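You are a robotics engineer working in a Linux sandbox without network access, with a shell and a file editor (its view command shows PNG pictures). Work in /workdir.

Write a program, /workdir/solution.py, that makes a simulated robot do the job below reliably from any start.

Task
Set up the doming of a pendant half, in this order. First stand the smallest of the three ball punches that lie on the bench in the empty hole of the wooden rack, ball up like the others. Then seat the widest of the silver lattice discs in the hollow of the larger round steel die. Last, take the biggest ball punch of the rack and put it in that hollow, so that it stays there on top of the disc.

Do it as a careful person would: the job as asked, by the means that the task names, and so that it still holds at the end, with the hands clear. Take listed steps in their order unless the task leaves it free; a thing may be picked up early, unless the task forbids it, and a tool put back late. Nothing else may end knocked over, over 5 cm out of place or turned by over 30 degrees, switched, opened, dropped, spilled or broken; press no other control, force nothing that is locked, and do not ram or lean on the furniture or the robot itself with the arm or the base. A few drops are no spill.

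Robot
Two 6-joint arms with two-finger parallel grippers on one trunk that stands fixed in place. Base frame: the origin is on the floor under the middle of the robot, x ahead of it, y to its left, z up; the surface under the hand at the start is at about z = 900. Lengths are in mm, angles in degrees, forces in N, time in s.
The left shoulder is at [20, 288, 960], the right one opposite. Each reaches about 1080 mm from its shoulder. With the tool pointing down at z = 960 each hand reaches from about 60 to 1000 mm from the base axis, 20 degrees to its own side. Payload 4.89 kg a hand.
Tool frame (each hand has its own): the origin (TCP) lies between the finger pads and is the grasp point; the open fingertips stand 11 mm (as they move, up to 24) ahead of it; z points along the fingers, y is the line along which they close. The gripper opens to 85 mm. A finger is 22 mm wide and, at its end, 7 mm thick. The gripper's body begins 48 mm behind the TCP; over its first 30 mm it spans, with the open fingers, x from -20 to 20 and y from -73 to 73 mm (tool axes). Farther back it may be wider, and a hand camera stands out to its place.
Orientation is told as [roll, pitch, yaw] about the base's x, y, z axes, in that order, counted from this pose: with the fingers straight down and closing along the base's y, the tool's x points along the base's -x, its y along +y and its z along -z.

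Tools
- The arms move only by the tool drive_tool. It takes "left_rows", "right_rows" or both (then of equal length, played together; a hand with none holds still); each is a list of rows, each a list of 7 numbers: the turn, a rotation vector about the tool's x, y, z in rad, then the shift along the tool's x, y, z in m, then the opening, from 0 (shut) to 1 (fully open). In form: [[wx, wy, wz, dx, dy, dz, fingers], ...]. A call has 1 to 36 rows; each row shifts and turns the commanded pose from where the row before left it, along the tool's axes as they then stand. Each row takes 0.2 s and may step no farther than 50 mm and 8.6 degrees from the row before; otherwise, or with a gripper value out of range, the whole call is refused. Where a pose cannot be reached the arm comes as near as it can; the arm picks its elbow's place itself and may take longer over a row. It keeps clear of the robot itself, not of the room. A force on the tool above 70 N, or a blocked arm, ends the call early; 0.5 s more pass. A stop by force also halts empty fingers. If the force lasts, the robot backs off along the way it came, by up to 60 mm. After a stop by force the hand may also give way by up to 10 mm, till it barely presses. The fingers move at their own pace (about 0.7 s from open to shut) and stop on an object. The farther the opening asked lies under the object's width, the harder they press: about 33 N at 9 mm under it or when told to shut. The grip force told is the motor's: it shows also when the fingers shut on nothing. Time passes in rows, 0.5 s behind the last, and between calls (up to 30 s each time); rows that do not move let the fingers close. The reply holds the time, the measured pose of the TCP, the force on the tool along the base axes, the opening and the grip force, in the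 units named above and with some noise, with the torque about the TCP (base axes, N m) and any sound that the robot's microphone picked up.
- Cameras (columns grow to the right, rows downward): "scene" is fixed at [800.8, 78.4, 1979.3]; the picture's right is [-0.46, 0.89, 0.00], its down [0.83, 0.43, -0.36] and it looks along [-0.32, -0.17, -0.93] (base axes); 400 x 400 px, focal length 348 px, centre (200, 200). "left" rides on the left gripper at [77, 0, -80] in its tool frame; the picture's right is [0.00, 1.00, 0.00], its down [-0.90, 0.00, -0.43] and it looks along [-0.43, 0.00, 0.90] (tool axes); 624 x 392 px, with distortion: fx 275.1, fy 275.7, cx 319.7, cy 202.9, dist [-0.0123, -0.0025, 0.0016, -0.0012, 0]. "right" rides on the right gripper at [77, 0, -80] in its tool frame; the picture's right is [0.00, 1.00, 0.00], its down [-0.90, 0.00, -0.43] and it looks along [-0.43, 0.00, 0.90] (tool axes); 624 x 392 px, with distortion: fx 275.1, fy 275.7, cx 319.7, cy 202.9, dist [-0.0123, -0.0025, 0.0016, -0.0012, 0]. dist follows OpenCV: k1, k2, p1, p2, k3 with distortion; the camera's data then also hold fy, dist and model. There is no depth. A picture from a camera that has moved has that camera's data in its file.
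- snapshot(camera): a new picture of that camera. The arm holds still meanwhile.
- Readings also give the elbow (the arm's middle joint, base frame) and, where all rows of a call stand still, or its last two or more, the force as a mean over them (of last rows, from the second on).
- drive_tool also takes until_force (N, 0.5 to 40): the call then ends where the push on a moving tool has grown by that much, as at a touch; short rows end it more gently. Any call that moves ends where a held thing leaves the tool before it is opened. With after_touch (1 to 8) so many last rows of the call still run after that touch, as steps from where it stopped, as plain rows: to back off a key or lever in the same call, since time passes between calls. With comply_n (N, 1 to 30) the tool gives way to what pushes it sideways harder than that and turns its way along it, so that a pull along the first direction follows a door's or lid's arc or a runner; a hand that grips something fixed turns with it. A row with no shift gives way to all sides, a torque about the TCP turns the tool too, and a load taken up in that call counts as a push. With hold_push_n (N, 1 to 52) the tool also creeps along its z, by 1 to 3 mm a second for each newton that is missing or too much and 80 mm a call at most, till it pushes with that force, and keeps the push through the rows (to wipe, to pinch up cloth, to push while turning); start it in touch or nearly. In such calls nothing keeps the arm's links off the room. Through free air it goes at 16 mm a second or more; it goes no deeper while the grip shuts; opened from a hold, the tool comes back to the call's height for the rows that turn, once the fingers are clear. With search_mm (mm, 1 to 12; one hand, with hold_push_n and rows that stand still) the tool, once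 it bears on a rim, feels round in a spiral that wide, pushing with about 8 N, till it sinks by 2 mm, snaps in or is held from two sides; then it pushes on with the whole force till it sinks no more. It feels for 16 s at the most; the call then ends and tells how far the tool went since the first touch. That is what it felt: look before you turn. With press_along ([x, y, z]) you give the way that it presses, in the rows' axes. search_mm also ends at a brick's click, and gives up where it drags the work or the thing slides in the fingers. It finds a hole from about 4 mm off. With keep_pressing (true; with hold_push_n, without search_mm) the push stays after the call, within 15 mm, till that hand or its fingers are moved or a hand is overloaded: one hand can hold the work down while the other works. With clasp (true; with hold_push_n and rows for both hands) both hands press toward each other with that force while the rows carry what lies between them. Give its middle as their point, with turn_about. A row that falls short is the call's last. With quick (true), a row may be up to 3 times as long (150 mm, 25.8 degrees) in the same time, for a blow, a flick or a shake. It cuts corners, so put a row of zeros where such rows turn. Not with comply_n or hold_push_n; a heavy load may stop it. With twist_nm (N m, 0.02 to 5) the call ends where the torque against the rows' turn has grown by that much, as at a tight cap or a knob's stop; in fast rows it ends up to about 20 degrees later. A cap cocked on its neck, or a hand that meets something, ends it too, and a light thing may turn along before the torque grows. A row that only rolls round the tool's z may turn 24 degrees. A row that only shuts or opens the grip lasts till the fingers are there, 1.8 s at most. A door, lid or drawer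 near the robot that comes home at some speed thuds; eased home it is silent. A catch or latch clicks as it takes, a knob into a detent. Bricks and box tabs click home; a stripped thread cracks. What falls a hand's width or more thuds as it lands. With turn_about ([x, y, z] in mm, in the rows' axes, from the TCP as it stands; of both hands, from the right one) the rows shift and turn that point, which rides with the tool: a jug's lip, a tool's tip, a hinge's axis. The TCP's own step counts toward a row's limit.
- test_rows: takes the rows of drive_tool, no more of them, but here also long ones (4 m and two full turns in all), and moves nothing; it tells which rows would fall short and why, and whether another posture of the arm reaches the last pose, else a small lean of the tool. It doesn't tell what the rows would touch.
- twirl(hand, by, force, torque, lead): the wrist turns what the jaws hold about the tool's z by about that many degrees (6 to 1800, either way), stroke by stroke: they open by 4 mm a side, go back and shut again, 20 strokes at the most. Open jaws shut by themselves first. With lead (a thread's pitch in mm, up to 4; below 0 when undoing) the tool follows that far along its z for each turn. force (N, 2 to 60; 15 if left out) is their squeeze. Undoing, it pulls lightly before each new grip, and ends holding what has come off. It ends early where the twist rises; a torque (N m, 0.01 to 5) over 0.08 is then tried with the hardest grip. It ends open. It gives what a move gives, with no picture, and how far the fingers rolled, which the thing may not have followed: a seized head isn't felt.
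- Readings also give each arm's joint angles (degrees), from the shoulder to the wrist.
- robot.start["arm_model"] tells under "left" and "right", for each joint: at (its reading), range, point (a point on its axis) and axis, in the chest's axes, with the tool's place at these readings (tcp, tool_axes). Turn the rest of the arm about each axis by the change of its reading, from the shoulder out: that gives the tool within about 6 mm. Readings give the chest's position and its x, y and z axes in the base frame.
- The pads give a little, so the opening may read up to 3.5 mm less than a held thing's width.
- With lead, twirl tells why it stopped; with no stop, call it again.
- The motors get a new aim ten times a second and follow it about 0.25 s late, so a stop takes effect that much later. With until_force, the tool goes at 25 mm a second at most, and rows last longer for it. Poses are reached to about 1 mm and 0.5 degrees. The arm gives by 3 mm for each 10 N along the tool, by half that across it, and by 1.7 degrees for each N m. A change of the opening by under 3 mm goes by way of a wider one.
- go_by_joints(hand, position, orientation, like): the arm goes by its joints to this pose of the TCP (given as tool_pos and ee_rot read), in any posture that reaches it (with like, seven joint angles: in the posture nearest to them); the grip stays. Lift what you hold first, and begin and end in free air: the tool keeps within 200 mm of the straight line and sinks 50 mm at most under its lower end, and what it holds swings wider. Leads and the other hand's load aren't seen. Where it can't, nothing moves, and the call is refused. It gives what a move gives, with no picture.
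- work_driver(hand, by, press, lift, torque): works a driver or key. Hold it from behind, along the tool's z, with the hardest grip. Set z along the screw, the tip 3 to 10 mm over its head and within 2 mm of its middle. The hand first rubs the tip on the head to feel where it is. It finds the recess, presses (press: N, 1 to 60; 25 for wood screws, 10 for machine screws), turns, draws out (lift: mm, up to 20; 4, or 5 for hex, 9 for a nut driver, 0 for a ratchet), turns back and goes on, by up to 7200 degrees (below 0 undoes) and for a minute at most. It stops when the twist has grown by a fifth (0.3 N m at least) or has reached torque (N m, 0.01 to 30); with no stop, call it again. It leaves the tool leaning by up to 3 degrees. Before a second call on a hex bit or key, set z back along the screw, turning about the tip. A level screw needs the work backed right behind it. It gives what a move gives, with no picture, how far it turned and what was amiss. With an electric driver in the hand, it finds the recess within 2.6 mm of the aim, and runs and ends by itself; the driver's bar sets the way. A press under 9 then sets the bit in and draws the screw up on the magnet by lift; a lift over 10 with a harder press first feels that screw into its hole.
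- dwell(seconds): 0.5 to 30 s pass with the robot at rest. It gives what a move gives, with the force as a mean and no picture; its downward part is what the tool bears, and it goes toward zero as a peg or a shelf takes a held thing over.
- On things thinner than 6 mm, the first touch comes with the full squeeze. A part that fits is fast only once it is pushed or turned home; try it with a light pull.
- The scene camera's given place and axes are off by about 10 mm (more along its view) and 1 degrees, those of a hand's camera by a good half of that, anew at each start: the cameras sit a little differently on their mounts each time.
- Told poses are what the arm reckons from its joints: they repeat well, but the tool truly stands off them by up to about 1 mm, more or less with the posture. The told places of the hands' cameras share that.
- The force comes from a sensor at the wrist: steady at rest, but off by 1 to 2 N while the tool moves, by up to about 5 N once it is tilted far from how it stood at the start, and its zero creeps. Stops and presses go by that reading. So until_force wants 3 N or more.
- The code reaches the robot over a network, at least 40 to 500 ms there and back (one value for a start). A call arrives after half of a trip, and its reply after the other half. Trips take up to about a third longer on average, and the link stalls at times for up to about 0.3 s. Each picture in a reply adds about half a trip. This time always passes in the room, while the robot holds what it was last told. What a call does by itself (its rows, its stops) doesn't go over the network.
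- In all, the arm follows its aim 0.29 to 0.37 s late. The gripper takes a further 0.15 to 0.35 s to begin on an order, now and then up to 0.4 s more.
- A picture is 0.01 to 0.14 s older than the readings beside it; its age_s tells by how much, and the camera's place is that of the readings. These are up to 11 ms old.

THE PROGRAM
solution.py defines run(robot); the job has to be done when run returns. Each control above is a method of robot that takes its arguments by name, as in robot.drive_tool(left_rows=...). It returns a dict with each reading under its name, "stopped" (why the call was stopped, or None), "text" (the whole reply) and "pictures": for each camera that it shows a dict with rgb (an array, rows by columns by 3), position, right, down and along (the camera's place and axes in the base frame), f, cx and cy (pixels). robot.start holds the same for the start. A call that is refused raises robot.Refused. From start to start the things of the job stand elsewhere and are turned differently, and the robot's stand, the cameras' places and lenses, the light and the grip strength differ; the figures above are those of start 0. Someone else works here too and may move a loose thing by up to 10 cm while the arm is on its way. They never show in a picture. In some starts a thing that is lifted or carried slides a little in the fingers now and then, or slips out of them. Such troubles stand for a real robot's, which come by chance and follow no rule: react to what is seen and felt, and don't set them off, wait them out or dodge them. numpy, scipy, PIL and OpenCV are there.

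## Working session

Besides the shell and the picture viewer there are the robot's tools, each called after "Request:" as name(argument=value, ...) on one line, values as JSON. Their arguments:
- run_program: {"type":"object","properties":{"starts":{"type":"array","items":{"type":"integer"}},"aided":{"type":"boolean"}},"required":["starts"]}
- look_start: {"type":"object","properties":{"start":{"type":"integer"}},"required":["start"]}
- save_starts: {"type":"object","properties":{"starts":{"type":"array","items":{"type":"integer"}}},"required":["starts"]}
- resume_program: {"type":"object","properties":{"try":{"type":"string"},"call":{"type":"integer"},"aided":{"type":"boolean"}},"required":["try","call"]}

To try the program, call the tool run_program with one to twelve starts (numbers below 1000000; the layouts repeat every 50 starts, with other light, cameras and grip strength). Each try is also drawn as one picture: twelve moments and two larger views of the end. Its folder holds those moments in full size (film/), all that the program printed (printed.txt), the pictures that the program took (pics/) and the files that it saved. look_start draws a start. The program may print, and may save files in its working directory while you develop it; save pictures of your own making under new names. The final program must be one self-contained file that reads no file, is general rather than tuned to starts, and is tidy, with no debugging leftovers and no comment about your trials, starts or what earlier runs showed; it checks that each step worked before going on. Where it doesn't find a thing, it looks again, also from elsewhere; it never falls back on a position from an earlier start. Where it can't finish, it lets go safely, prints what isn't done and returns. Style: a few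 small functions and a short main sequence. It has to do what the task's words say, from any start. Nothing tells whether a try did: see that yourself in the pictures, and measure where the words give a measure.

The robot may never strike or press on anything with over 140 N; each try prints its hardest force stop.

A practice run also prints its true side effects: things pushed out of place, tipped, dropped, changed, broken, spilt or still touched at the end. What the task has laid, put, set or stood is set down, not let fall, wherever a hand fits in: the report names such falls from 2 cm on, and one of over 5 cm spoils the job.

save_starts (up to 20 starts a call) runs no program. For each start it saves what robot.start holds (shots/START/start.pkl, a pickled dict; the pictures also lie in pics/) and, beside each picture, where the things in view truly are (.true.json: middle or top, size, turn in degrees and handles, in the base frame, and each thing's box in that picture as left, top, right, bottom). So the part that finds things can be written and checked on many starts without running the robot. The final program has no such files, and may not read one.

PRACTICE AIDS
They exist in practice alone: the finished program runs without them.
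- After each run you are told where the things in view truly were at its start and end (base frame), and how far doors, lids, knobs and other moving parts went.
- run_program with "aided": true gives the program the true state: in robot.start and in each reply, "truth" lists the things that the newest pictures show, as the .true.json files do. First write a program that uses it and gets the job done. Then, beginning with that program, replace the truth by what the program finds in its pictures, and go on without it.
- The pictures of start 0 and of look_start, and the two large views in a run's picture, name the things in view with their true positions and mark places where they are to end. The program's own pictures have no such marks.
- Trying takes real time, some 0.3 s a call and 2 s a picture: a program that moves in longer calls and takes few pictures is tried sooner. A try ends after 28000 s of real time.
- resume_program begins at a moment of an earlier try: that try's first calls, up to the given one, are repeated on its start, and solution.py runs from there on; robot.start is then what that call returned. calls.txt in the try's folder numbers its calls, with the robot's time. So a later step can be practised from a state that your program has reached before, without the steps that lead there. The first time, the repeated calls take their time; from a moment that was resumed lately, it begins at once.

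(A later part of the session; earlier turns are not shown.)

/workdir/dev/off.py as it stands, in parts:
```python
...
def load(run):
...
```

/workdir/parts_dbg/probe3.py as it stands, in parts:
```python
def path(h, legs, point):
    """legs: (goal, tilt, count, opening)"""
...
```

```bash
cd /workdir; sed -n 420,900p solution.py
```

```text
        for place in (*via, goal):
            end = np.r_[place, self.yaw if yaw is None else yaw, self.tilt if tilt is None else tilt]
            way = end - poses[-1]
            count = int(max(np.linalg.norm(way[:3]) / step, np.linalg.norm(way[3:]) / turn)) + 1
            poses.extend(np.linspace(poses[-1], end, count + 1)[1:])
        pos, axes, rows = self.pos, self.axes, []
        for pose in poses[1:]:
            next_axes = tool_axes(*pose[3:])
            next_pos = pose[:3] - next_axes @ point
            spin, shift = Rotation.from_matrix(axes.T @ next_axes).as_rotvec(), (next_pos - pos) @ axes / 1000
            rows.append(np.r_[spin, shift, self.opening / 85].tolist())
            pos, axes = next_pos, next_axes
        return self.drive(rows, **options)

    def feel(self, goal, point, step=1.0, force=3.5):
        """Move gently toward the goal; tell whether something was touched on the way."""
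        return self.move(goal, point=point, step=step, until_force=force)

    def approach(self, goal, point=TCP, step=5, force=5):
        """Move gently to a goal that should be free."""
        if self.feel(goal, point, step, force):
            raise OutOfReach(f"something is in the way at {np.round(goal)}")

    def land(self, place, point, slack):
        """Lower a point of the tool frame until it touches, which has to be within this slack of the place."""
        touched = self.feel(place + slack * UP, point, step=4) or self.feel(place - slack * UP, point, step=0.8, force=3)
        if not touched or self.at(point)[2] > place[2] + slack + 2:
            raise Trouble(f"nothing to come to rest on at {np.round(place)}")

    def travel_height(self):
        return self.bench + 125 + (self.load.hang if self.load else 25)

    def rise(self):
        if self.pos[2] < self.travel_height() - 20:
            self.move(np.r_[self.pos[:2], self.travel_height()], step=25)

    def fly(self, goal, yaw, tilt, point=TCP):
        """Go to a pose over the top of everything that stands on the bench."""
        pos = goal - tool_axes(yaw, tilt) @ point
        self.rise()
        if pos[2] < self.travel_height() - 20:
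            self.move(np.r_[pos[:2], self.travel_height()], yaw, tilt)
            self.approach(pos)
        else:
            self.move(pos, yaw, tilt)

    def park(self):
        self.fly(np.array([400, 320 * self.outward, self.bench + 250]), 0, 0)

    def grip(self, opening):
        self.opening = float(opening)
        self.drive([[0, 0, 0, 0, 0, 0, self.opening / 85]] * 3)

    def take(self, load, opening=0):
        """Shut the fingers on a thing and make sure that it is in them."""
        self.grip(opening)
        if self.squeeze < 1 or abs(self.width - load.width) > 2.5:
            raise Trouble(f"the grip closed on {self.width:.0f} mm, not {load.width:.0f} mm")
        self.load = load

    def release(self, opening, back=50):
        """Open the fingers and draw them straight back."""
        self.load = None
        self.grip(opening)
        self.move(self.at(-back * UP), step=10)

    def rest(self, seconds):
        self.read(self.robot.dwell(seconds=seconds))

    def picture(self):
        self.rest(0.5)
        return self.robot.snapshot(camera=self.side)["pictures"][self.side]

    def look(self):
        return View(self.picture(), self.mount, self.bench)

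    def inspect(self, place, distance, yaw=0, tilt=STRAIGHT_DOWN, gaze=GAZE):
        """Look at a place from this distance, as near to the given orientation as the arm allows."""
        point = CAMERA + distance * gaze
        poses = [(yaw + swing, tilt + lean) for lean in range(0, 41, 5) for swing in (0, 45, -45, 90, -90)]
        self.fly(place, *self.first_reachable(place, poses, point), point)
        return self.look()

    def calibrate(self):
        """Find how the camera sits and how high the bench is, from several views of its grain."""
        for x, y in ((430, 200), (400, 80), (500, 120)):
            centre, pictures = np.array([x, y * self.outward, self.bench]), []
            for yaw, tilt, distance in ((0, 0, 260), (60, 0, 260), (50, -25, 260), (0, -25, 320),
                                        (-50, -25, 260), (-60, 0, 260), (0, 25, 330), (0, 10, 220)):
                self.fly(centre, yaw, tilt, CAMERA + distance * GAZE)
                pictures.append(self.picture())
            mount, bench, agreeing = solve_mount(pictures, centre)
            if agreeing > 500:
                self.mount, self.bench = mount, bench
                return
        raise Trouble(f"the {self.side} camera could not be calibrated")


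# ---------------------------------------------------------------- finding things

def viewpoints(hand, shape):
    """Places on the bench to look at, beginning where the thing was last seen."""
    places = [np.array([x, y * hand.outward, hand.bench]) for y in (230, 0, 380, -200) for x in (480, 640, 780, 340)]
    if shape.name not in hand.last_seen:
        return places
    last = np.r_[hand.last_seen[shape.name][:2], hand.bench]
    return [last] + sorted(places, key=partial(apart, last))


def close_look(hand, shape, place, distance, gaze):
    """Look from right above a place until the thing stays where it was just seen; None if it is not there."""
    with suppress(OutOfReach):
        for _ in range(4):
            view = hand.inspect(place, distance, gaze=gaze)
            found = [seen for seen in view.search(shape) if seen.quality >= shape.sure and apart(seen.place, place) < 130]
            if not found:
                break
            seen = max(found, key=lambda seen: seen.quality - apart(seen.place, place) / 1000)
            if apart(seen.place, place) < 15:
                return seen, view
            place = seen.place
    return None


def sightings(hand, shape, distance=220, gaze=GAZE):
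    """Yield each thing of this shape with a close view of it, looking from one place after another."""
    tried = []
    for spot in viewpoints(hand, shape):
        with suppress(OutOfReach):
            for hint in hand.inspect(spot, 340, gaze=gaze).search(shape)[:3]:
                if all(apart(hint.place, place) > 15 for place in tried):
                    tried.append(hint.place)
                    if found := close_look(hand, shape, hint.place, distance, gaze):
                        yield found


def find(hand, shape, distance=220, gaze=GAZE):
    for seen, view in sightings(hand, shape, distance, gaze):
        hand.last_seen[shape.name] = seen.place
        return seen, view
    raise Trouble(f"the {shape.name} is nowhere to be seen")


def confirm(view, shape, seen):
    """Measure a thing once more in a fresh view, in case it was moved."""
    again = view.refine(shape, seen.place, seen.yaw)
    if again.quality < LIKELY or apart(again.place, seen.place) > 5:
        raise Trouble(f"the {shape.name} is no longer seen where it was")
    return again


def read_rack(hand, *shapes):
    """The yaw that faces the rack, and for each shape the hole or ball of the rack most like it."""
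    rack, view = find(hand, RACK, 280)
    holes = [rack.place + index * HOLE_PITCH * heading(rack.yaw) for index in range(-2, 3)]
    best = [max((view.refine(shape, hole) for hole in holes), key=lambda seen: seen.quality) for shape in shapes]
    return (rack.yaw % 180 - 90, *best)


def disc_yaws(view, disc, die):
    """Yaws for gripping the disc, those that leave the most room round fingers and camera first."""
    yaws = np.arange(-150, 151, 10)
    ahead, beside = (np.array([heading(yaw + turn) for yaw in yaws]) for turn in (0, 90))
    fingers = [clearance(view, disc + side * 30 * beside, ignore=disc) - 13 for side in (1, -1)]
    knuckles = [clearance(view, disc + side * 50 * beside, ignore=disc) - 5 for side in (1, -1)]
    body = [np.linalg.norm((disc + offset - die)[:, :2], axis=1) - DIE_RADIUS - radius
            for offset, radius in ((-85 * ahead, 32), (50 * beside, 22), (-50 * beside, 22))]
    room = np.minimum(np.min(fingers + knuckles + body, axis=0), 20)
    return [yaws[i] for i in np.argsort(abs(yaws) / 100 - room) if room[i] >= min(room.max(), 3)]


def find_disc(hand, die):
    """The widest lattice disc is the shallow dish, the others being flat or fully domed; once dropped it may lie upturned."""
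    for disc, view in sightings(hand, DISC):
        with suppress(OutOfReach):
            yaws = disc_yaws(view, disc.place, die)
            sag = lattice_sag(view, hand.inspect(disc.place, 220, np.clip(yaws[0], -90, 90), 18), disc.place)
            upturned = DISC.name in hand.last_seen and -4.7 < sag < -1.7
            if sag > 1.7 or upturned:
                hand.last_seen[DISC.name] = disc.place
                return disc, yaws, upturned
    raise Trouble("the dished lattice disc is nowhere to be seen")


# ---------------------------------------------------------------- picking up and putting down

def put_down(hand):
    """Lay what the hand holds on a free stretch of bench that both hands reach."""
    load, best = hand.load, []
    for x, y in ((400, 50), (400, -120), (520, 0)):
        centre = np.array([x, y, hand.bench])
        spots = level_grid(centre, 120, 10).reshape(-1, 3)
        strips = spots[:, None] + np.outer(np.arange(-90, 111, 10), heading(90))
        room = clearance(hand.inspect(centre, 340), strips).min(axis=1)
        best.append(max(zip(np.minimum(room, 60) - np.linalg.norm(spots - centre, axis=1) / 50, spots.tolist())))
        if best[-1][0] > 40:
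            break
    spot = max(best)[1] + load.height * UP
    hand.fly(spot + 40 * UP, -90, load.tilt, load.point)
    if not hand.feel(spot + 8 * UP, load.point, step=3):
        hand.feel(spot - 10 * UP, load.point)
    hand.release(load.width + 18)
    hand.last_seen[load.shape.name] = spot


def grip_punch(hand, shape, grip_at=32, turns=(0, 180), tilt=0):
    """Grip a lying punch by its shaft, this far from the ball; give ball and tail in the tool frame."""
    ball_radius, shaft_radius = shape.outline.args
    punch, _ = find(hand, shape)
    tips = fingertips(2 * shaft_radius)
    lowest = hand.bench + 1.5 + FINGER_HALF_WIDTH * abs(np.sin(np.radians(tilt)))

    def grasp():
        return np.r_[(punch.place + grip_at * heading(punch.yaw))[:2], lowest]

    yaws = sorted(((punch.yaw + turn) % 360 + wind for turn in turns for wind in (0, -360)), key=abs)
    yaw, _ = hand.first_reachable(grasp(), [(yaw, tilt) for yaw in yaws], tips)
    hand.grip(2 * ball_radius + 8)
    hand.fly(grasp() + 60 * UP, yaw, tilt, tips)
    punch = confirm(hand.look(), shape, punch)
    hand.approach(grasp() + 8 * UP, tips)
    hand.approach(grasp(), tips, step=2)
    ball = hand.in_tool(punch.place)
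    tail = hand.in_tool(punch.place + SHAFT_LENGTH * shaft_direction(punch.yaw, shaft_radius - ball_radius))
    hand.take(Load(shape, ball, ball_radius, tilt, 2 * shaft_radius, 70))
    return ball, tail


def pick_punch(hand, shape, grip_at, turn, tilt):
    """Grip a punch in just this way, moving it to a free place first if it lies awkwardly."""
    with suppress(OutOfReach):
        return grip_punch(hand, shape, grip_at, [turn], tilt)
    grip_punch(hand, shape)
    put_down(hand)
    return grip_punch(hand, shape, grip_at, [turn], tilt)


def hover_over_disc(hand, disc, poses):
    """Bring the open fingers over the disc; give the point of the bench under its middle."""
    yaw, tilt = hand.first_reachable(disc.place, poses, fingertips(50))
    hand.grip(50)
    hand.fly(disc.place + 50 * UP, yaw, tilt, fingertips(50))
    return np.r_[confirm(hand.look(), DISC, disc).place[:2], hand.bench]


def pick_disc(hand, disc, yaws):
    """Pinch the disc gently by its rim, with the fingertips right down on the bench."""
    foot = hover_over_disc(hand, disc, [(yaw, tilt) for tilt in (5, 12, 20) for yaw in yaws])
    hand.land(foot + FINGER_HALF_WIDTH * np.sin(np.radians(hand.tilt)) * UP, fingertips(50), slack=5)
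    hand.move(hand.pos + 1.2 * UP)
    hand.take(Load(DISC, hand.in_tool(foot), 0, hand.tilt, DISC_WIDTH, 25), opening=DISC_WIDTH - 4)


def nip_upturned_disc(hand, foot):
    """On its face the disc offers only a knife edge: nip it at one yaw after another until a nip bears it."""
    tips = fingertips(DISC_WIDTH)
    for yaw in hand.yaw + np.arange(-12, 13, 2):
        hand.grip(50)
        hand.move(foot + 3 * UP, yaw, 0, tips)
        hand.feel(foot - 8 * UP, tips, step=1.2, force=4)
        with suppress(Trouble):
            hand.grip(DISC_WIDTH - 2.3)
            hand.move(foot + 8 * UP, point=tips, step=4)
        hand.rest(3)
        if hand.width > DISC_WIDTH - 1.05:
            hand.load = Load(DISC, tips, 0, 0, DISC_WIDTH, 25)
            return
    raise Trouble("the upturned disc gives no hold")


def turn_disc_over(hand, disc, yaws):
    """Perch the disc on the small die's rim, grip it firmly there, and stand it on edge to topple onto its back."""
    die, _ = find(hand, SMALL_DIE)
    foot = hover_over_disc(hand, disc, ((yaw, 0) for yaw in yaws if hand.reaches(die.place, yaw, 36)))
    nip_upturned_disc(hand, foot)
    tips, perch = hand.load.point, die.place - PERCH_RADIUS * heading(hand.yaw + 90)
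    way = [np.r_[place[:2], hand.bench + DIE_HEIGHT + 15] for place in (foot, perch)]
    try:
        hand.move(perch + 4 * UP, point=tips, step=48, via=way)
    except Trouble:
        if apart(hand.at(tips), perch) > 5:
            raise
    hand.release(DISC_WIDTH + 10, back=0)
    pads = tips - 5 * UP
    hand.move(perch, tilt=36, point=pads, turn=3)
    hand.take(Load(DISC, pads, DISC_RADIUS, -64, DISC_WIDTH, 25), opening=DISC_WIDTH - 6)
    put_down(hand)


def draw_big_punch(hand, yaw, ball):
    """Lift the big punch out of the rack by its ball."""
    pads = fingertips(2 * BIG_BALL) - 12 * UP
    hand.grip(2 * BIG_BALL + 18)
    hand.fly(ball.place, yaw, -50, pads + 60 * UP)
    centre = confirm(hand.look(), BIG_IN_RACK, ball).place
    hand.approach(centre, pads)
    hand.take(Load(BIG_PUNCH, pads, BIG_BALL, 34, 2 * BIG_BALL, 90))
    if hand.feel(centre + (HOLE_DEPTH + 12) * UP, pads, step=5, force=10):
        hand.feel(centre, pads)
        hand.release(2 * BIG_BALL + 18)
        raise Trouble("the big punch sticks in the rack")


def hover_over_die(hand, die, point, tilt):
    """Bring a point of the tool frame over the hollow, leaning no more than the arm's reach asks for."""
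    leans = [(yaw, tilt + lean) for lean in range(0, 21, 3) for yaw in (0, -45)]
    hand.fly(die.place + 35 * UP, *hand.first_reachable(die.place + 80 * UP, leans, point), point)


# ---------------------------------------------------------------- the steps and their checks

def stand_small_punch(hand):
    """Grip the shaft aslant, so that swinging the hand brings it upright, and feel it into the hole."""
    yaw, hole = read_rack(hand, HOLE)
    if hole.quality < SURE:
        raise Trouble("the rack shows no empty hole")
    ball, tail = pick_punch(hand, SMALL_PUNCH, grip_at=32, turn=180, tilt=-36)
    mouth = confirm(hand.inspect(hole.place, 220, yaw), HOLE, hole).place
    shaft = unit(tail - ball)
    upright = np.degrees(np.arctan2(shaft[0], shaft[2]))

    def depth():
        return mouth[2] - hand.at(tail)[2]

    hand.fly(mouth + 15 * UP, yaw, upright, tail)
    hand.move(mouth - (HOLE_DEPTH + 4) * UP, yaw, upright, tail, step=1.5, until_force=4)
    if depth() < 5:
        hand.drive([[0] * 7] * 10, hold_push_n=8, search_mm=7, press_along=shaft.tolist())
    if 5 < depth() < HOLE_DEPTH - 3:
        hand.feel(hand.at(tail) - (HOLE_DEPTH + 4 - depth()) * UP, tail, force=10)
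    if depth() < HOLE_DEPTH / 2:
        raise Trouble("the small punch does not go into the hole")
    hand.release(2 * SMALL_BALL + 7, back=60)


def small_punch_stands(hand):
    """Whether the rack's empty hole is gone and a ball of the small punch's size stands in the rack."""
    _, hole, ball = read_rack(hand, HOLE, SMALL_IN_RACK)
    return hole.quality < SURE <= ball.quality


def lay_disc_in_die(hand):
    """Lower the disc into the hollow as far as the fingers fit; one that lies on its face is only turned over."""
    die, _ = find(hand, DIE)
    disc, yaws, upturned = find_disc(hand, die.place)
    if upturned:
        turn_disc_over(hand, disc, yaws)
        return
    pick_disc(hand, disc, yaws)
    hover_over_die(hand, die, hand.load.point, hand.load.tilt)
    hand.land(confirm(hand.look(), DIE, die).place - 8 * UP, hand.load.point, slack=6)
    hand.release(2 * DISC_RADIUS + 2)


def look_into_die(hand):
    """The die and the disc in its hollow."""
    die, view = find(hand, DIE)
    guesses = [die.place] + [die.place + 8 * heading(yaw) for yaw in range(0, 360, 90)]
    disc = max((view.refine(SEATED_DISC, guess) for guess in guesses), key=lambda seen: seen.quality)
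    bars = view.sample("bars", level_grid(disc.place, 12, 0.7)).std()
    if disc.quality < 0.65 or bars < 0.11 or apart(disc.place, die.place) > 18:
        raise Trouble("the hollow shows no disc")
    return die, disc


def level_disc(hand):
    """A disc that lies askew is drawn down to the middle of the hollow with the shut fingertips."""
    die, disc = look_into_die(hand)
    if apart(die.place, disc.place) > 2:
        tips, offset = fingertips(0), (disc.place - die.place) * [1, 1, 0]
        hand.grip(0)
        hover_over_die(hand, die, tips, 0)
        hand.approach(die.place + offset, tips)
        hand.land(disc.place, tips, slack=10)
        hand.move(hand.at(tips) - offset, point=tips, step=0.5, hold_push_n=3)
        hand.move(hand.pos + 50 * UP, step=10)
        hand.grip(50)


def disc_is_level(hand):
    die, disc = look_into_die(hand)
    return apart(die.place, disc.place) < 4


def lay_out_big_punch(hand):
    """The rack offers only the ball, so the punch is laid down for the other hand to take by its shaft."""
    yaw, ball = read_rack(hand, BIG_IN_RACK)
    if ball.quality >= SURE:
        draw_big_punch(hand, yaw, ball)
    else:
        grip_punch(hand, BIG_PUNCH)
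    put_down(hand)


def big_punch_lies_ready(hand):
    """Whether the big punch lies on the bench within the right hand's reach."""
    return BIG_PUNCH.name in hand.last_seen and find(hand, BIG_PUNCH)[0].place[1] < 180


def rest_big_punch(hand):
    """Set the ball on the disc, then lean the shaft over until the hollow's rim bears it."""
    ball, _ = pick_punch(hand, BIG_PUNCH, grip_at=55, turn=0, tilt=0)
    die, _ = find(hand, DIE, gaze=GAZE_ASIDE)
    yaw, tilt = hand.first_reachable(die.place + 100 * UP, [(yaw, 42) for yaw in (-45, 45, 0, -90)], ball)
    seat = die.place - 4 * heading(yaw) - BALL_DEPTH * UP
    hand.fly(seat + 55 * UP, yaw, tilt, ball)
    hand.land(seat, ball, slack=12)
    hand.move(hand.at(ball), yaw, 24, ball, turn=0.5, until_force=3)
    hand.release(2 * BIG_BALL + 4)


def big_punch_rests(hand):
    """Whether the edges of a shaft show, leaning out of the hollow in any direction."""
    die, view = find(hand, DIE)
    ball = die.place - BALL_DEPTH * UP
    outlines = [punch_outline(BIG_BALL, BIG_SHAFT, ball - back * heading(yaw), yaw, view.eye, rise=36)
                for yaw in range(0, 360, 3) for back in (-3, 0, 3, 6)]
    return any(np.median(abs(view.edges("light", outline, 2))[32:]) > 0.38 for outline in outlines)


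# ---------------------------------------------------------------- the job

def let_go(hand):
    """Free the hand after a mishap, setting down whatever it still holds."""
    for set_down in (partial(put_down, hand), lambda: hand.feel(hand.pos - 300 * UP, TCP, step=3)):
        if hand.load:
            with suppress(Trouble, hand.robot.Refused):
                set_down()
    with suppress(Trouble):
        hand.release(min(max(hand.width + 15, hand.opening), 85), back=15)


def attempt(hand, action):
    try:
        return action(hand)
    except (Trouble, hand.robot.Refused) as trouble:
        print(f"Setback: {trouble}")
        let_go(hand)
        return False


def achieve(hand, step, check, tries=8):
    """Do a step, again if need be, until its check sees that it is done."""
    for _ in range(tries):
        attempt(hand, step)
        if attempt(hand, check):
            return True
    return False


def run(robot):
    last_seen = {}
    left, right = Hand(robot, "left", last_seen), Hand(robot, "right", last_seen)
    steps = [("stand the small punch in the rack", left, stand_small_punch, small_punch_stands),
             ("lay the disc in the die", right, lay_disc_in_die, look_into_die),
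             ("seat the disc level", right, level_disc, disc_is_level),
             ("take the big punch from the rack", left, lay_out_big_punch, big_punch_lies_ready),
             ("rest the big punch on the disc", right, rest_big_punch, big_punch_rests)]
    try:
        for hand in (left, right):
            hand.calibrate()
            hand.park()
        while steps:
            _, hand, step, check = steps[0]
            done = achieve(hand, step, check)
            hand.park()
            if not done:
                break
            steps.pop(0)
    except (Trouble, robot.Refused) as trouble:
        print(f"Giving up: {trouble}")
    print("Not done: " + "; ".join(name for name, *_ in steps) if steps else "The doming is set up.")
```

```bash
cd /workdir; cat runs/044_start237/printed.txt | tail; ls runs/044_start237; tail -5 runs/044_start237/calls.txt; ls runs/044_start237/pics | grep png | tr '\n' ' '; cat runs/044_start237/pics/248_right.json
```

```text
The doming is set up.
calls.txt
film
film.png
pics
printed.txt
solution.py
209 351.0 s snapshot
210 355.1 s drive_tool
211 356.2 s dwell
212 356.3 s snapshot
213 360.4 s drive_tool
000_left.png 000_right.png 000_scene.png 003_left.png 007_left.png 010_left.png 014_left.png 017_left.png 021_left.png 025_left.png 028_left.png 033_right.png 037_right.png 040_right.png 044_right.png 048_right.png 051_right.png 055_right.png 058_right.png 063_left.png 067_left.png 070_left.png 074_left.png 080_left.png 091_left.png 104_left.png 107_left.png 112_right.png 115_right.png 119_right.png 123_right.png 126_right.png 130_right.png 133_right.png 139_right.png 148_right.png 156_right.png 160_right.png 164_right.png 168_right.png 171_right.png 175_right.png 179_left.png 182_left.png 187_left.png 195_left.png 206_left.png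 210_left.png 214_right.png 217_right.png 223_right.png 231_right.png 234_right.png 245_right.png 248_right.png {"position": [851.7, -180.2, 1192.6], "right": [1.0, -0.0002, -0.001], "down": [0.0002, -0.9294, 0.3691], "along": [-0.001, -0.3691, -0.9294], "f": 275.1, "cx": 319.7, "cy": 202.9, "fy": 275.7, "dist": [-0.0123, -0.0025, 0.0016, -0.0012, 0], "model": "radial", "age_s": 0.055}
```

```bash
cd /workdir; cat > dev/tile044.py <<'E'
import glob, os, numpy as np
from PIL import Image, ImageDraw
runs=sorted(glob.glob('runs/044_start*'))
def crop(f,h=62):
    im=Image.open(f).convert('RGB').crop((320-h,121-h,320+h,121+h)).resize((310,310),Image.LANCZOS)
    ImageDraw.Draw(im).text((4,4),f.split('/')[1][-3:]+' '+os.path.basename(f),fill=(255,255,0))
    return im
sheet=Image.new('RGB',(310*5,310*4))
for k,r in enumerate(runs):
    fs=sorted(glob.glob(r+'/pics/*.png'))
    lastleft=max(i for i,f in enumerate(fs) if 'left' in f)
    i=lastleft
    while 'left' in fs[i]: i-=1
    sheet.paste(crop(fs[i]),(310*(k%5),620*(k//5)))
    sheet.paste(crop(fs[-1],80),(310*(k%5),620*(k//5)+310))
sheet.save('dev/tile044.png')
E
python3 dev/tile044.py
```

```text
(no output)
```

View /workdir/dev/tile044.png

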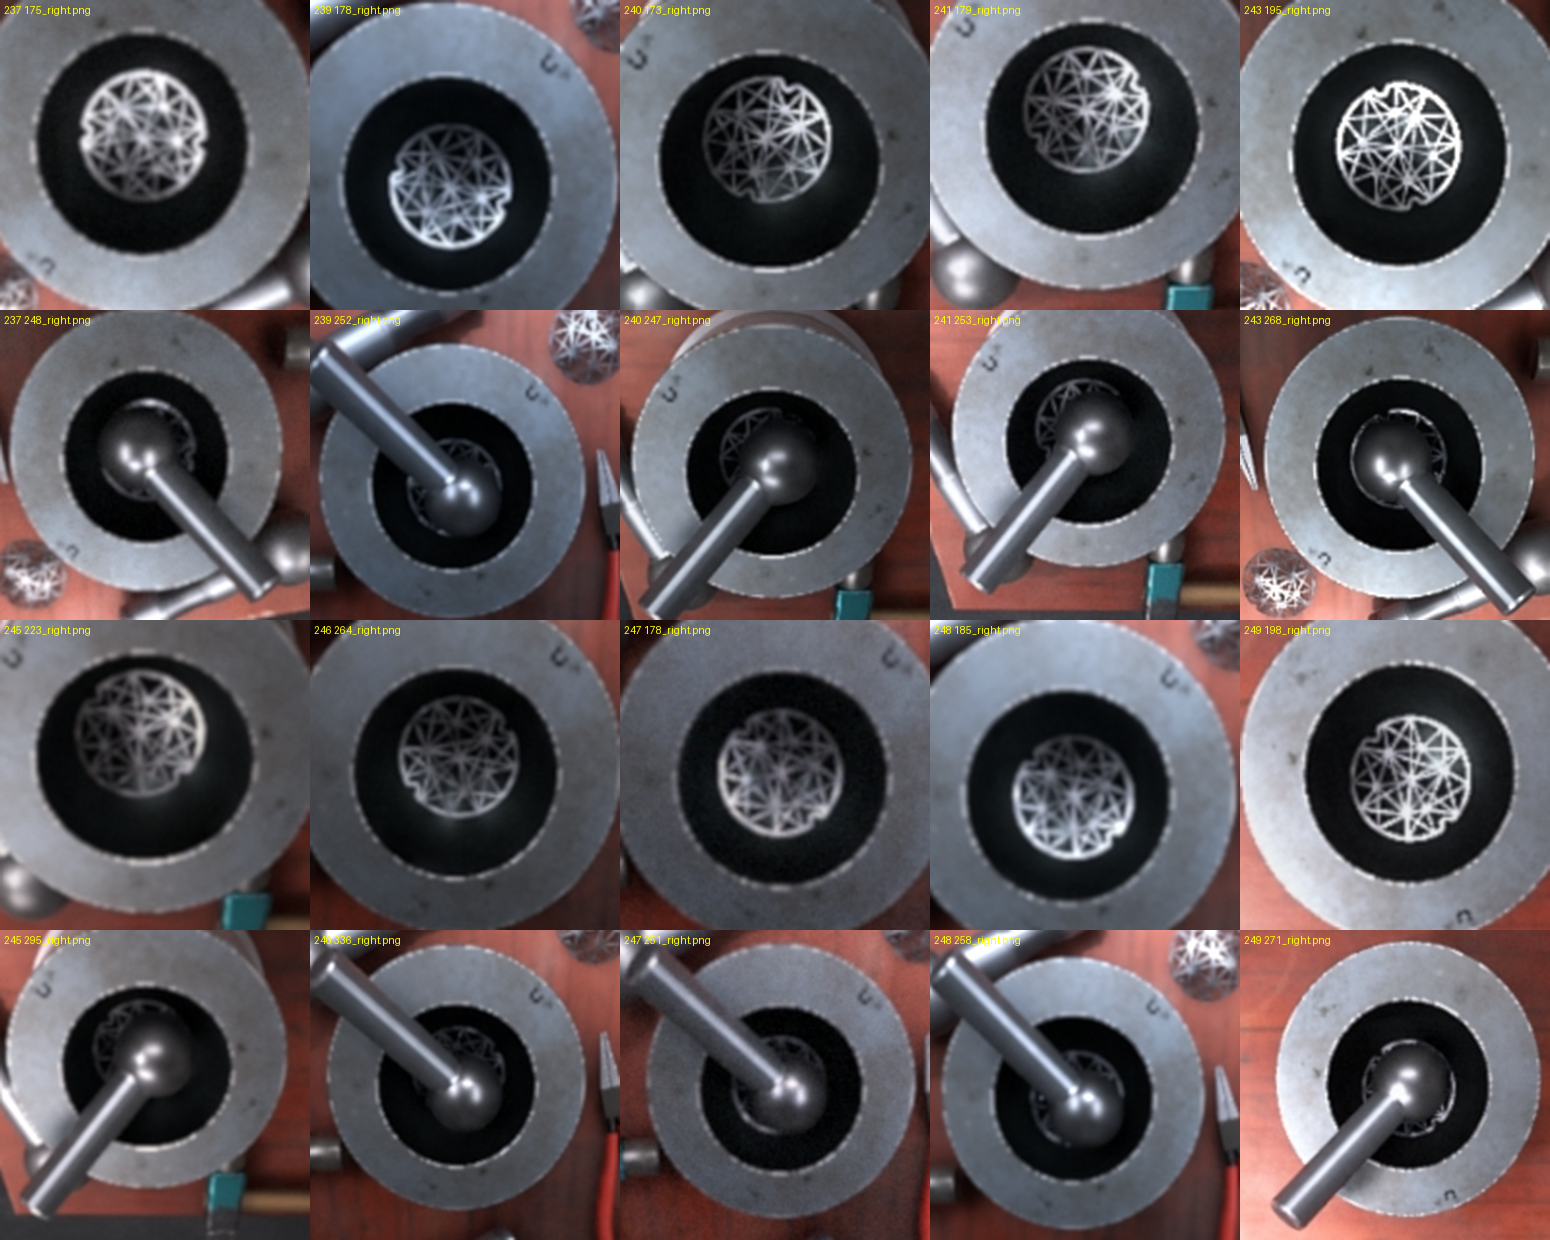

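```bash
cd /workdir; for s in 245 246; do echo == $s; cat runs/044_start$s/printed.txt; ls runs/044_start$s/pics | grep png | tr '\n' ' '; echo; done; sed -n 105,200p runs/044_start246/calls.txt | tr '\n' ';'; for s in 245 246; do for f in runs/044_start$s/pics/*right.json; do python3 -c "
import json,sys
j=json.load(open('$f')); print('$s','$(basename $f)',j['position'],j['along'])"; done; done | awk '{n=$2+0} n>100 && n<270'
```

```text
== 245
Setback: the grip closed on 36 mm, not 40 mm
Setback: the hollow shows no disc
The doming is set up.
000_left.png 000_right.png 000_scene.png 003_left.png 007_left.png 010_left.png 014_left.png 018_left.png 021_left.png 025_left.png 028_left.png 033_right.png 037_right.png 040_right.png 044_right.png 048_right.png 051_right.png 055_right.png 058_right.png 063_left.png 067_left.png 070_left.png 074_left.png 077_left.png 084_left.png 094_left.png 109_left.png 112_left.png 117_right.png 120_right.png 124_right.png 127_right.png 131_right.png 134_right.png 138_right.png 141_right.png 144_right.png 150_right.png 161_right.png 165_right.png 170_right.png 173_right.png 177_right.png 180_right.png 183_right.png 189_right.png 198_right.png 205_right.png 209_right.png 213_right.png 216_right.png 220_right.png 223_right.png 227_left.png 230_left.png 235_left.png 243_left.png 254_left.png 257_left.png 262_right.png 265_right.png 270_right.png 278_right.png 281_right.png 292_right.png 295_right.png 
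== 246
Setback: the lattice disc slipped out of the fingers
Setback: the hollow shows no disc
Setback: the grip closed on 37 mm, not 40 mm
Setback: the hollow shows no disc
The doming is set up.
000_left.png 000_right.png 000_scene.png 003_left.png 007_left.png 010_left.png 014_left.png 018_left.png 021_left.png 025_left.png 029_left.png 034_right.png 038_right.png 041_right.png 045_right.png 049_right.png 052_right.png 056_right.png 060_right.png 065_left.png 069_left.png 072_left.png 076_left.png 083_left.png 093_left.png 108_left.png 111_left.png 116_right.png 119_right.png 123_right.png 126_right.png 130_right.png 133_right.png 136_right.png 142_right.png 154_right.png 157_right.png 163_right.png 166_right.png 170_right.png 173_right.png 176_right.png 182_right.png 193_right.png 196_right.png 202_right.png 205_right.png 209_right.png 212_right.png 215_right.png 220_right.png 229_right.png 237_right.png 240_right.png 245_right.png 248_right.png 261_right.png 264_right.png 269_left.png 272_left.png 276_left.png 284_left.png 295_left.png 298_left.png 302_right.png 305_right.png 311_right.png 318_right.png 322_right.png 333_right.png 336_right.png 
105 191.3 s snapshot;106 193.4 s drive_tool;107 194.7 s dwell;108 194.9 s snapshot;109 197.2 s drive_tool;110 198.4 s dwell;111 198.7 s snapshot;112 201.1 s drive_tool;113 202.6 s drive_tool;114 206.4 s drive_tool;115 207.7 s dwell;116 207.9 s snapshot;117 211.4 s drive_tool;118 213.9 s drive_tool;119 214.9 s drive_tool;120 216.8 s drive_tool;121 219.6 s drive_tool;122 221.4 s drive_tool;123 222.7 s drive_tool;124 225.4 s drive_tool;125 226.7 s dwell;126 227.0 s snapshot;127 231.5 s drive_tool;128 232.8 s dwell;129 233.1 s snapshot;130 235.2 s drive_tool;131 236.4 s drive_tool;132 240.6 s drive_tool;133 241.9 s dwell;134 242.2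 s snapshot;135 246.4 s drive_tool;136 247.7 s dwell;137 247.9 s snapshot;138 252.2 s drive_tool;139 253.5 s dwell;140 253.8 s snapshot;141 255.5 s drive_tool;142 256.8 s dwell;143 257.1 s snapshot;144 259.2 s drive_tool;145 260.6 s dwell;146 260.8 s snapshot;147 263.2 s drive_tool;148 264.7 s drive_tool;149 268.6 s drive_tool;150 269.8 s dwell;151 270.1 s snapshot;152 273.5 s drive_tool;153 275.7 s drive_tool;154 276.7 s drive_tool;155 278.6 s drive_tool;156 280.4 s drive_tool;157 281.7 s drive_tool;158 283.7 s drive_tool;159 287.2 s drive_tool;160 288.4 s dwell;161 288.7 s snapshot;162 294.1 s drive_tool;163 295.4 s dwell;164 295.7 s snapshot;165 297.9 s drive_tool;166 299.2 s drive_tool;167 303.2 s drive_tool;168 304.4 s dwell;169 304.7 s snapshot;170 309.0 s drive_tool;171 310.3 s dwell;172 310.5 s snapshot;173 314.8 s drive_tool;174 316.0 s dwell;175 316.3 s snapshot;176 318.2 s drive_tool;177 319.5 s dwell;178 319.8 s snapshot;179 321.9 s drive_tool;180 323.2 s dwell;181 323.5 s snapshot;182 325.7 s drive_tool;183 327.2 s drive_tool;184 331.1 s drive_tool;185 332.3 s dwell;186 332.6 s snapshot;187 336.1 s drive_tool;188 338.4 s drive_tool;189 339.4 s drive_tool;190 341.3 s drive_tool;191 343.4 s drive_tool;192 345.6 s drive_tool;193 346.9 s dwell;194 347.1 s snapshot;195 350.2 s drive_tool;196 353.0 s drive_tool;197 354.6 s drive_tool;198 356.7 s drive_tool;199 358.3 s drive_tool;200 359.5 s dwell;245 117_right.json [480.0, -230.7, 1237.6] [0.2853, -0.0038, -0.9585]
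245 120_right.json [640.0, -229.7, 1238.7] [0.2825, -0.0029, -0.9593]
245 124_right.json [779.5, -230.1, 1239.0] [-0.0011, 0.2855, -0.9584]
245 127_right.json [806.6, -202.4, 1172.0] [0.6647, 0.0017, -0.7471]
245 131_right.json [480.4, -229.8, 1240.9] [0.2811, 0.0015, -0.9597]
245 134_right.json [628.3, -459.5, 1123.9] [-0.0034, 0.281, -0.9597]
245 138_right.json [638.4, -229.7, 1239.5] [0.2872, -0.0019, -0.9578]
245 141_right.json [669.8, -239.6, 1123.5] [0.2874, -0.002, -0.9578]
245 144_right.json [571.1, -239.9, 1100.3] [0.6851, -0.0003, -0.7285]
245 150_right.json [585.7, -240.5, 1047.8] [0.508, 0.0016, -0.8614]
245 161_right.json [782.5, -201.0, 1219.4] [0.5943, -0.0037, -0.8042]
245 165_right.json [806.7, -201.9, 1172.6] [0.6612, 0.0033, -0.7502]
245 170_right.json [783.2, -201.9, 1218.7] [0.5929, -0.0025, -0.8053]
245 173_right.json [805.9, -201.6, 1172.7] [0.6615, -0.0002, -0.75]
245 177_right.json [671.2, -240.5, 1239.3] [0.2853, 0.0009, -0.9585]
245 180_right.json [636.4, -174.0, 1123.7] [0.2854, 0.0006, -0.9584]
245 183_right.json [537.3, -175.6, 1099.5] [0.6853, -0.0003, -0.7282]
245 189_right.json [552.0, -175.4, 1047.0] [0.5059, 0.0032, -0.8626]
245 198_right.json [813.0, -202.3, 1103.4] [0.5074, 0.005, -0.8616]
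245 205_right.json [784.2, -202.6, 1218.7] [0.5908, 0.0013, -0.8068]
245 209_right.json [805.8, -202.3, 1172.3] [0.6632, 0.0032, -0.7484]
245 213_right.json [783.5, -203.6, 1216.4] [0.5938, -0.0057, -0.8047]
245 216_right.json [805.7, -201.5, 1172.3] [0.6625, -0.0, -0.749]
245 220_right.json [783.2, -201.6, 1219.4] [0.5931, -0.0021, -0.8052]
245 223_right.json [805.2, -202.7, 1172.5] [0.6613, 0.0049, -0.7501]
245 262_right.json [399.0, 49.5, 1239.7] [0.2836, -0.0036, -0.9589]
245 265_right.json [399.7, 47.6, 1134.9] [0.2828, 0.0055, -0.9591]
246 116_right.json [480.2, -230.9, 1238.3] [0.2818, -0.002, -0.9595]
246 119_right.json [639.5, -230.4, 1239.4] [0.2879, -0.0032, -0.9577]
246 123_right.json [781.1, -230.3, 1238.6] [-0.0032, 0.286, -0.9582]
246 126_right.json [850.9, -287.6, 1191.2] [0.0013, 0.4423, -0.8968]
246 130_right.json [480.7, -232.9, 1238.4] [0.282, 0.0039, -0.9594]
246 133_right.json [535.4, -360.7, 1122.9] [0.2878, 0.0005, -0.9577]
246 136_right.json [437.5, -360.2, 1099.5] [0.692, -0.0018, -0.722]
246 142_right.json [451.1, -360.7, 1046.7] [0.5096, 0.0007, -0.8604]
246 154_right.json [763.7, -251.1, 1227.8] [0.5189, -0.0036, -0.8549]
246 157_right.json [850.0, -289.5, 1189.2] [0.0024, 0.4514, -0.8923]
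246 163_right.json [762.1, -252.1, 1227.7] [0.5231, 0.0025, -0.8523]
246 166_right.json [850.9, -289.0, 1189.9] [0.0019, 0.4473, -0.8944]
246 170_right.json [533.8, -359.9, 1238.4] [0.2856, -0.001, -0.9583]
246 173_right.json [540.1, -360.3, 1122.9] [0.2876, 0.0012, -0.9578]
246 176_right.json [441.6, -359.1, 1100.0] [0.6854, -0.0063, -0.7281]
246 182_right.json [453.9, -359.8, 1046.3] [0.5145, 0.0002, -0.8576]
246 193_right.json [761.7, -253.2, 1228.6] [0.5232, 0.0038, -0.8522]
246 196_right.json [850.2, -288.6, 1189.4] [0.0052, 0.4454, -0.8953]
246 202_right.json [761.9, -252.1, 1226.9] [0.5239, 0.007, -0.8518]
246 205_right.json [850.7, -288.8, 1190.4] [0.0003, 0.4468, -0.8946]
246 209_right.json [540.5, -359.9, 1239.2] [0.2848, -0.0042, -0.9586]
246 212_right.json [592.9, -321.5, 1123.8] [0.2847, -0.0043, -0.9586]
246 215_right.json [493.0, -324.0, 1099.6] [0.6877, 0.0053, -0.726]
246 220_right.json [507.6, -324.2, 1046.7] [0.5123, 0.0031, -0.8588]
246 229_right.json [764.5, -250.6, 1105.5] [0.5163, 0.0033, -0.8563]
246 237_right.json [762.5, -252.0, 1227.7] [0.5237, 0.0047, -0.8519]
246 240_right.json [850.2, -289.4, 1190.4] [0.0021, 0.4443, -0.8958]
246 245_right.json [762.7, -250.7, 1227.2] [0.523, 0.001, -0.8524]
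246 248_right.json [850.3, -289.5, 1190.0] [0.0048, 0.4489, -0.8936]
246 261_right.json [763.7, -250.5, 1227.8] [0.5168, -0.0005, -0.8561]
246 264_right.json [850.7, -289.0, 1189.3] [0.0003, 0.4457, -0.8952]
```

```bash
cd /workdir; python3 - <<'E'
from PIL import Image, ImageDraw
L=[('245','141'),('245','150'),('245','177'),('246','133'),('246','142'),('246','173'),('246','170'),('246','182'),('246','209')]
s=Image.new('RGB',(624*3,392*3))
for k,(a,b) in enumerate(L):
    im=Image.open(f'runs/044_start{a}/pics/{b}_right.png').convert('RGB')
    ImageDraw.Draw(im).text((4,4),a+' '+b,fill=(255,255,0))
    s.paste(im,(624*(k%3),392*(k//3)))
s.save('dev/setbacks044.png')
E
```

```text
(no output)
```

View /workdir/dev/setbacks044.png

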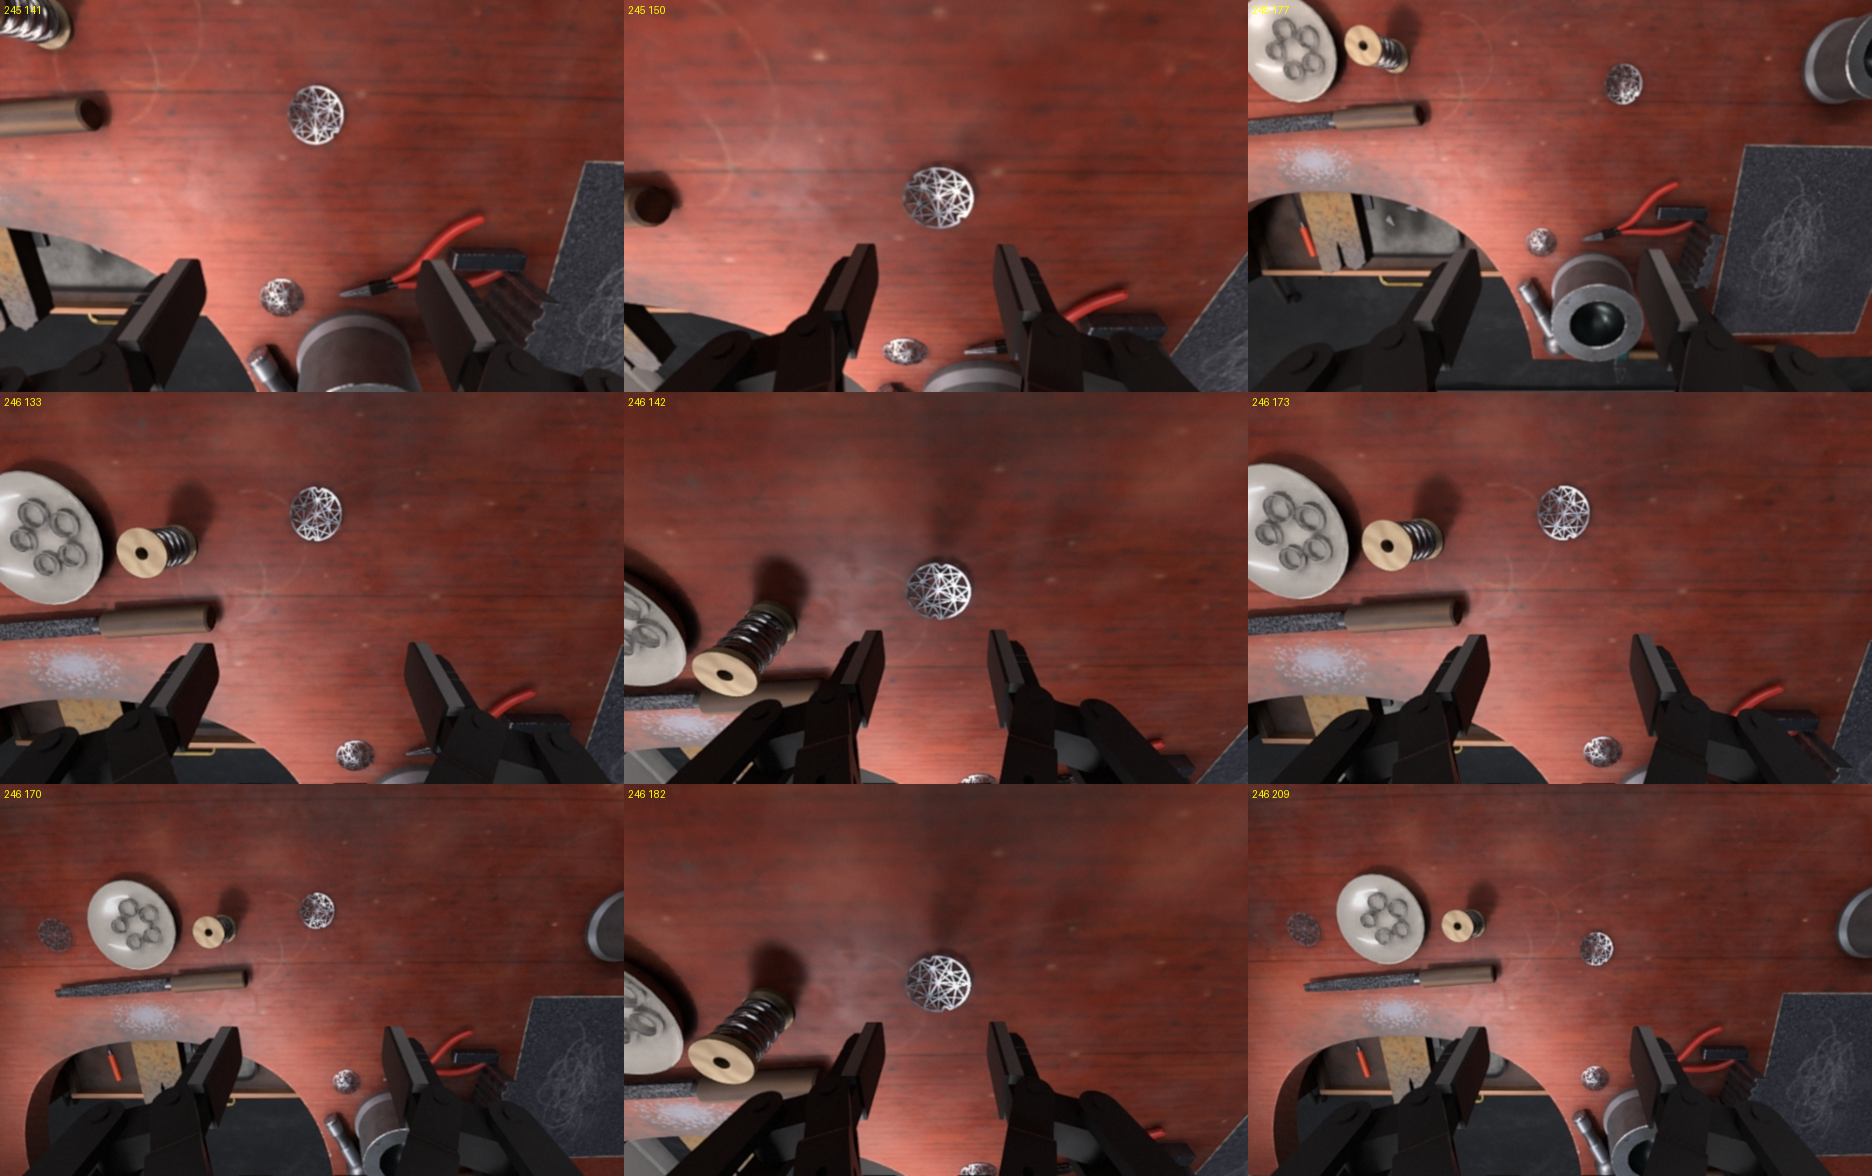

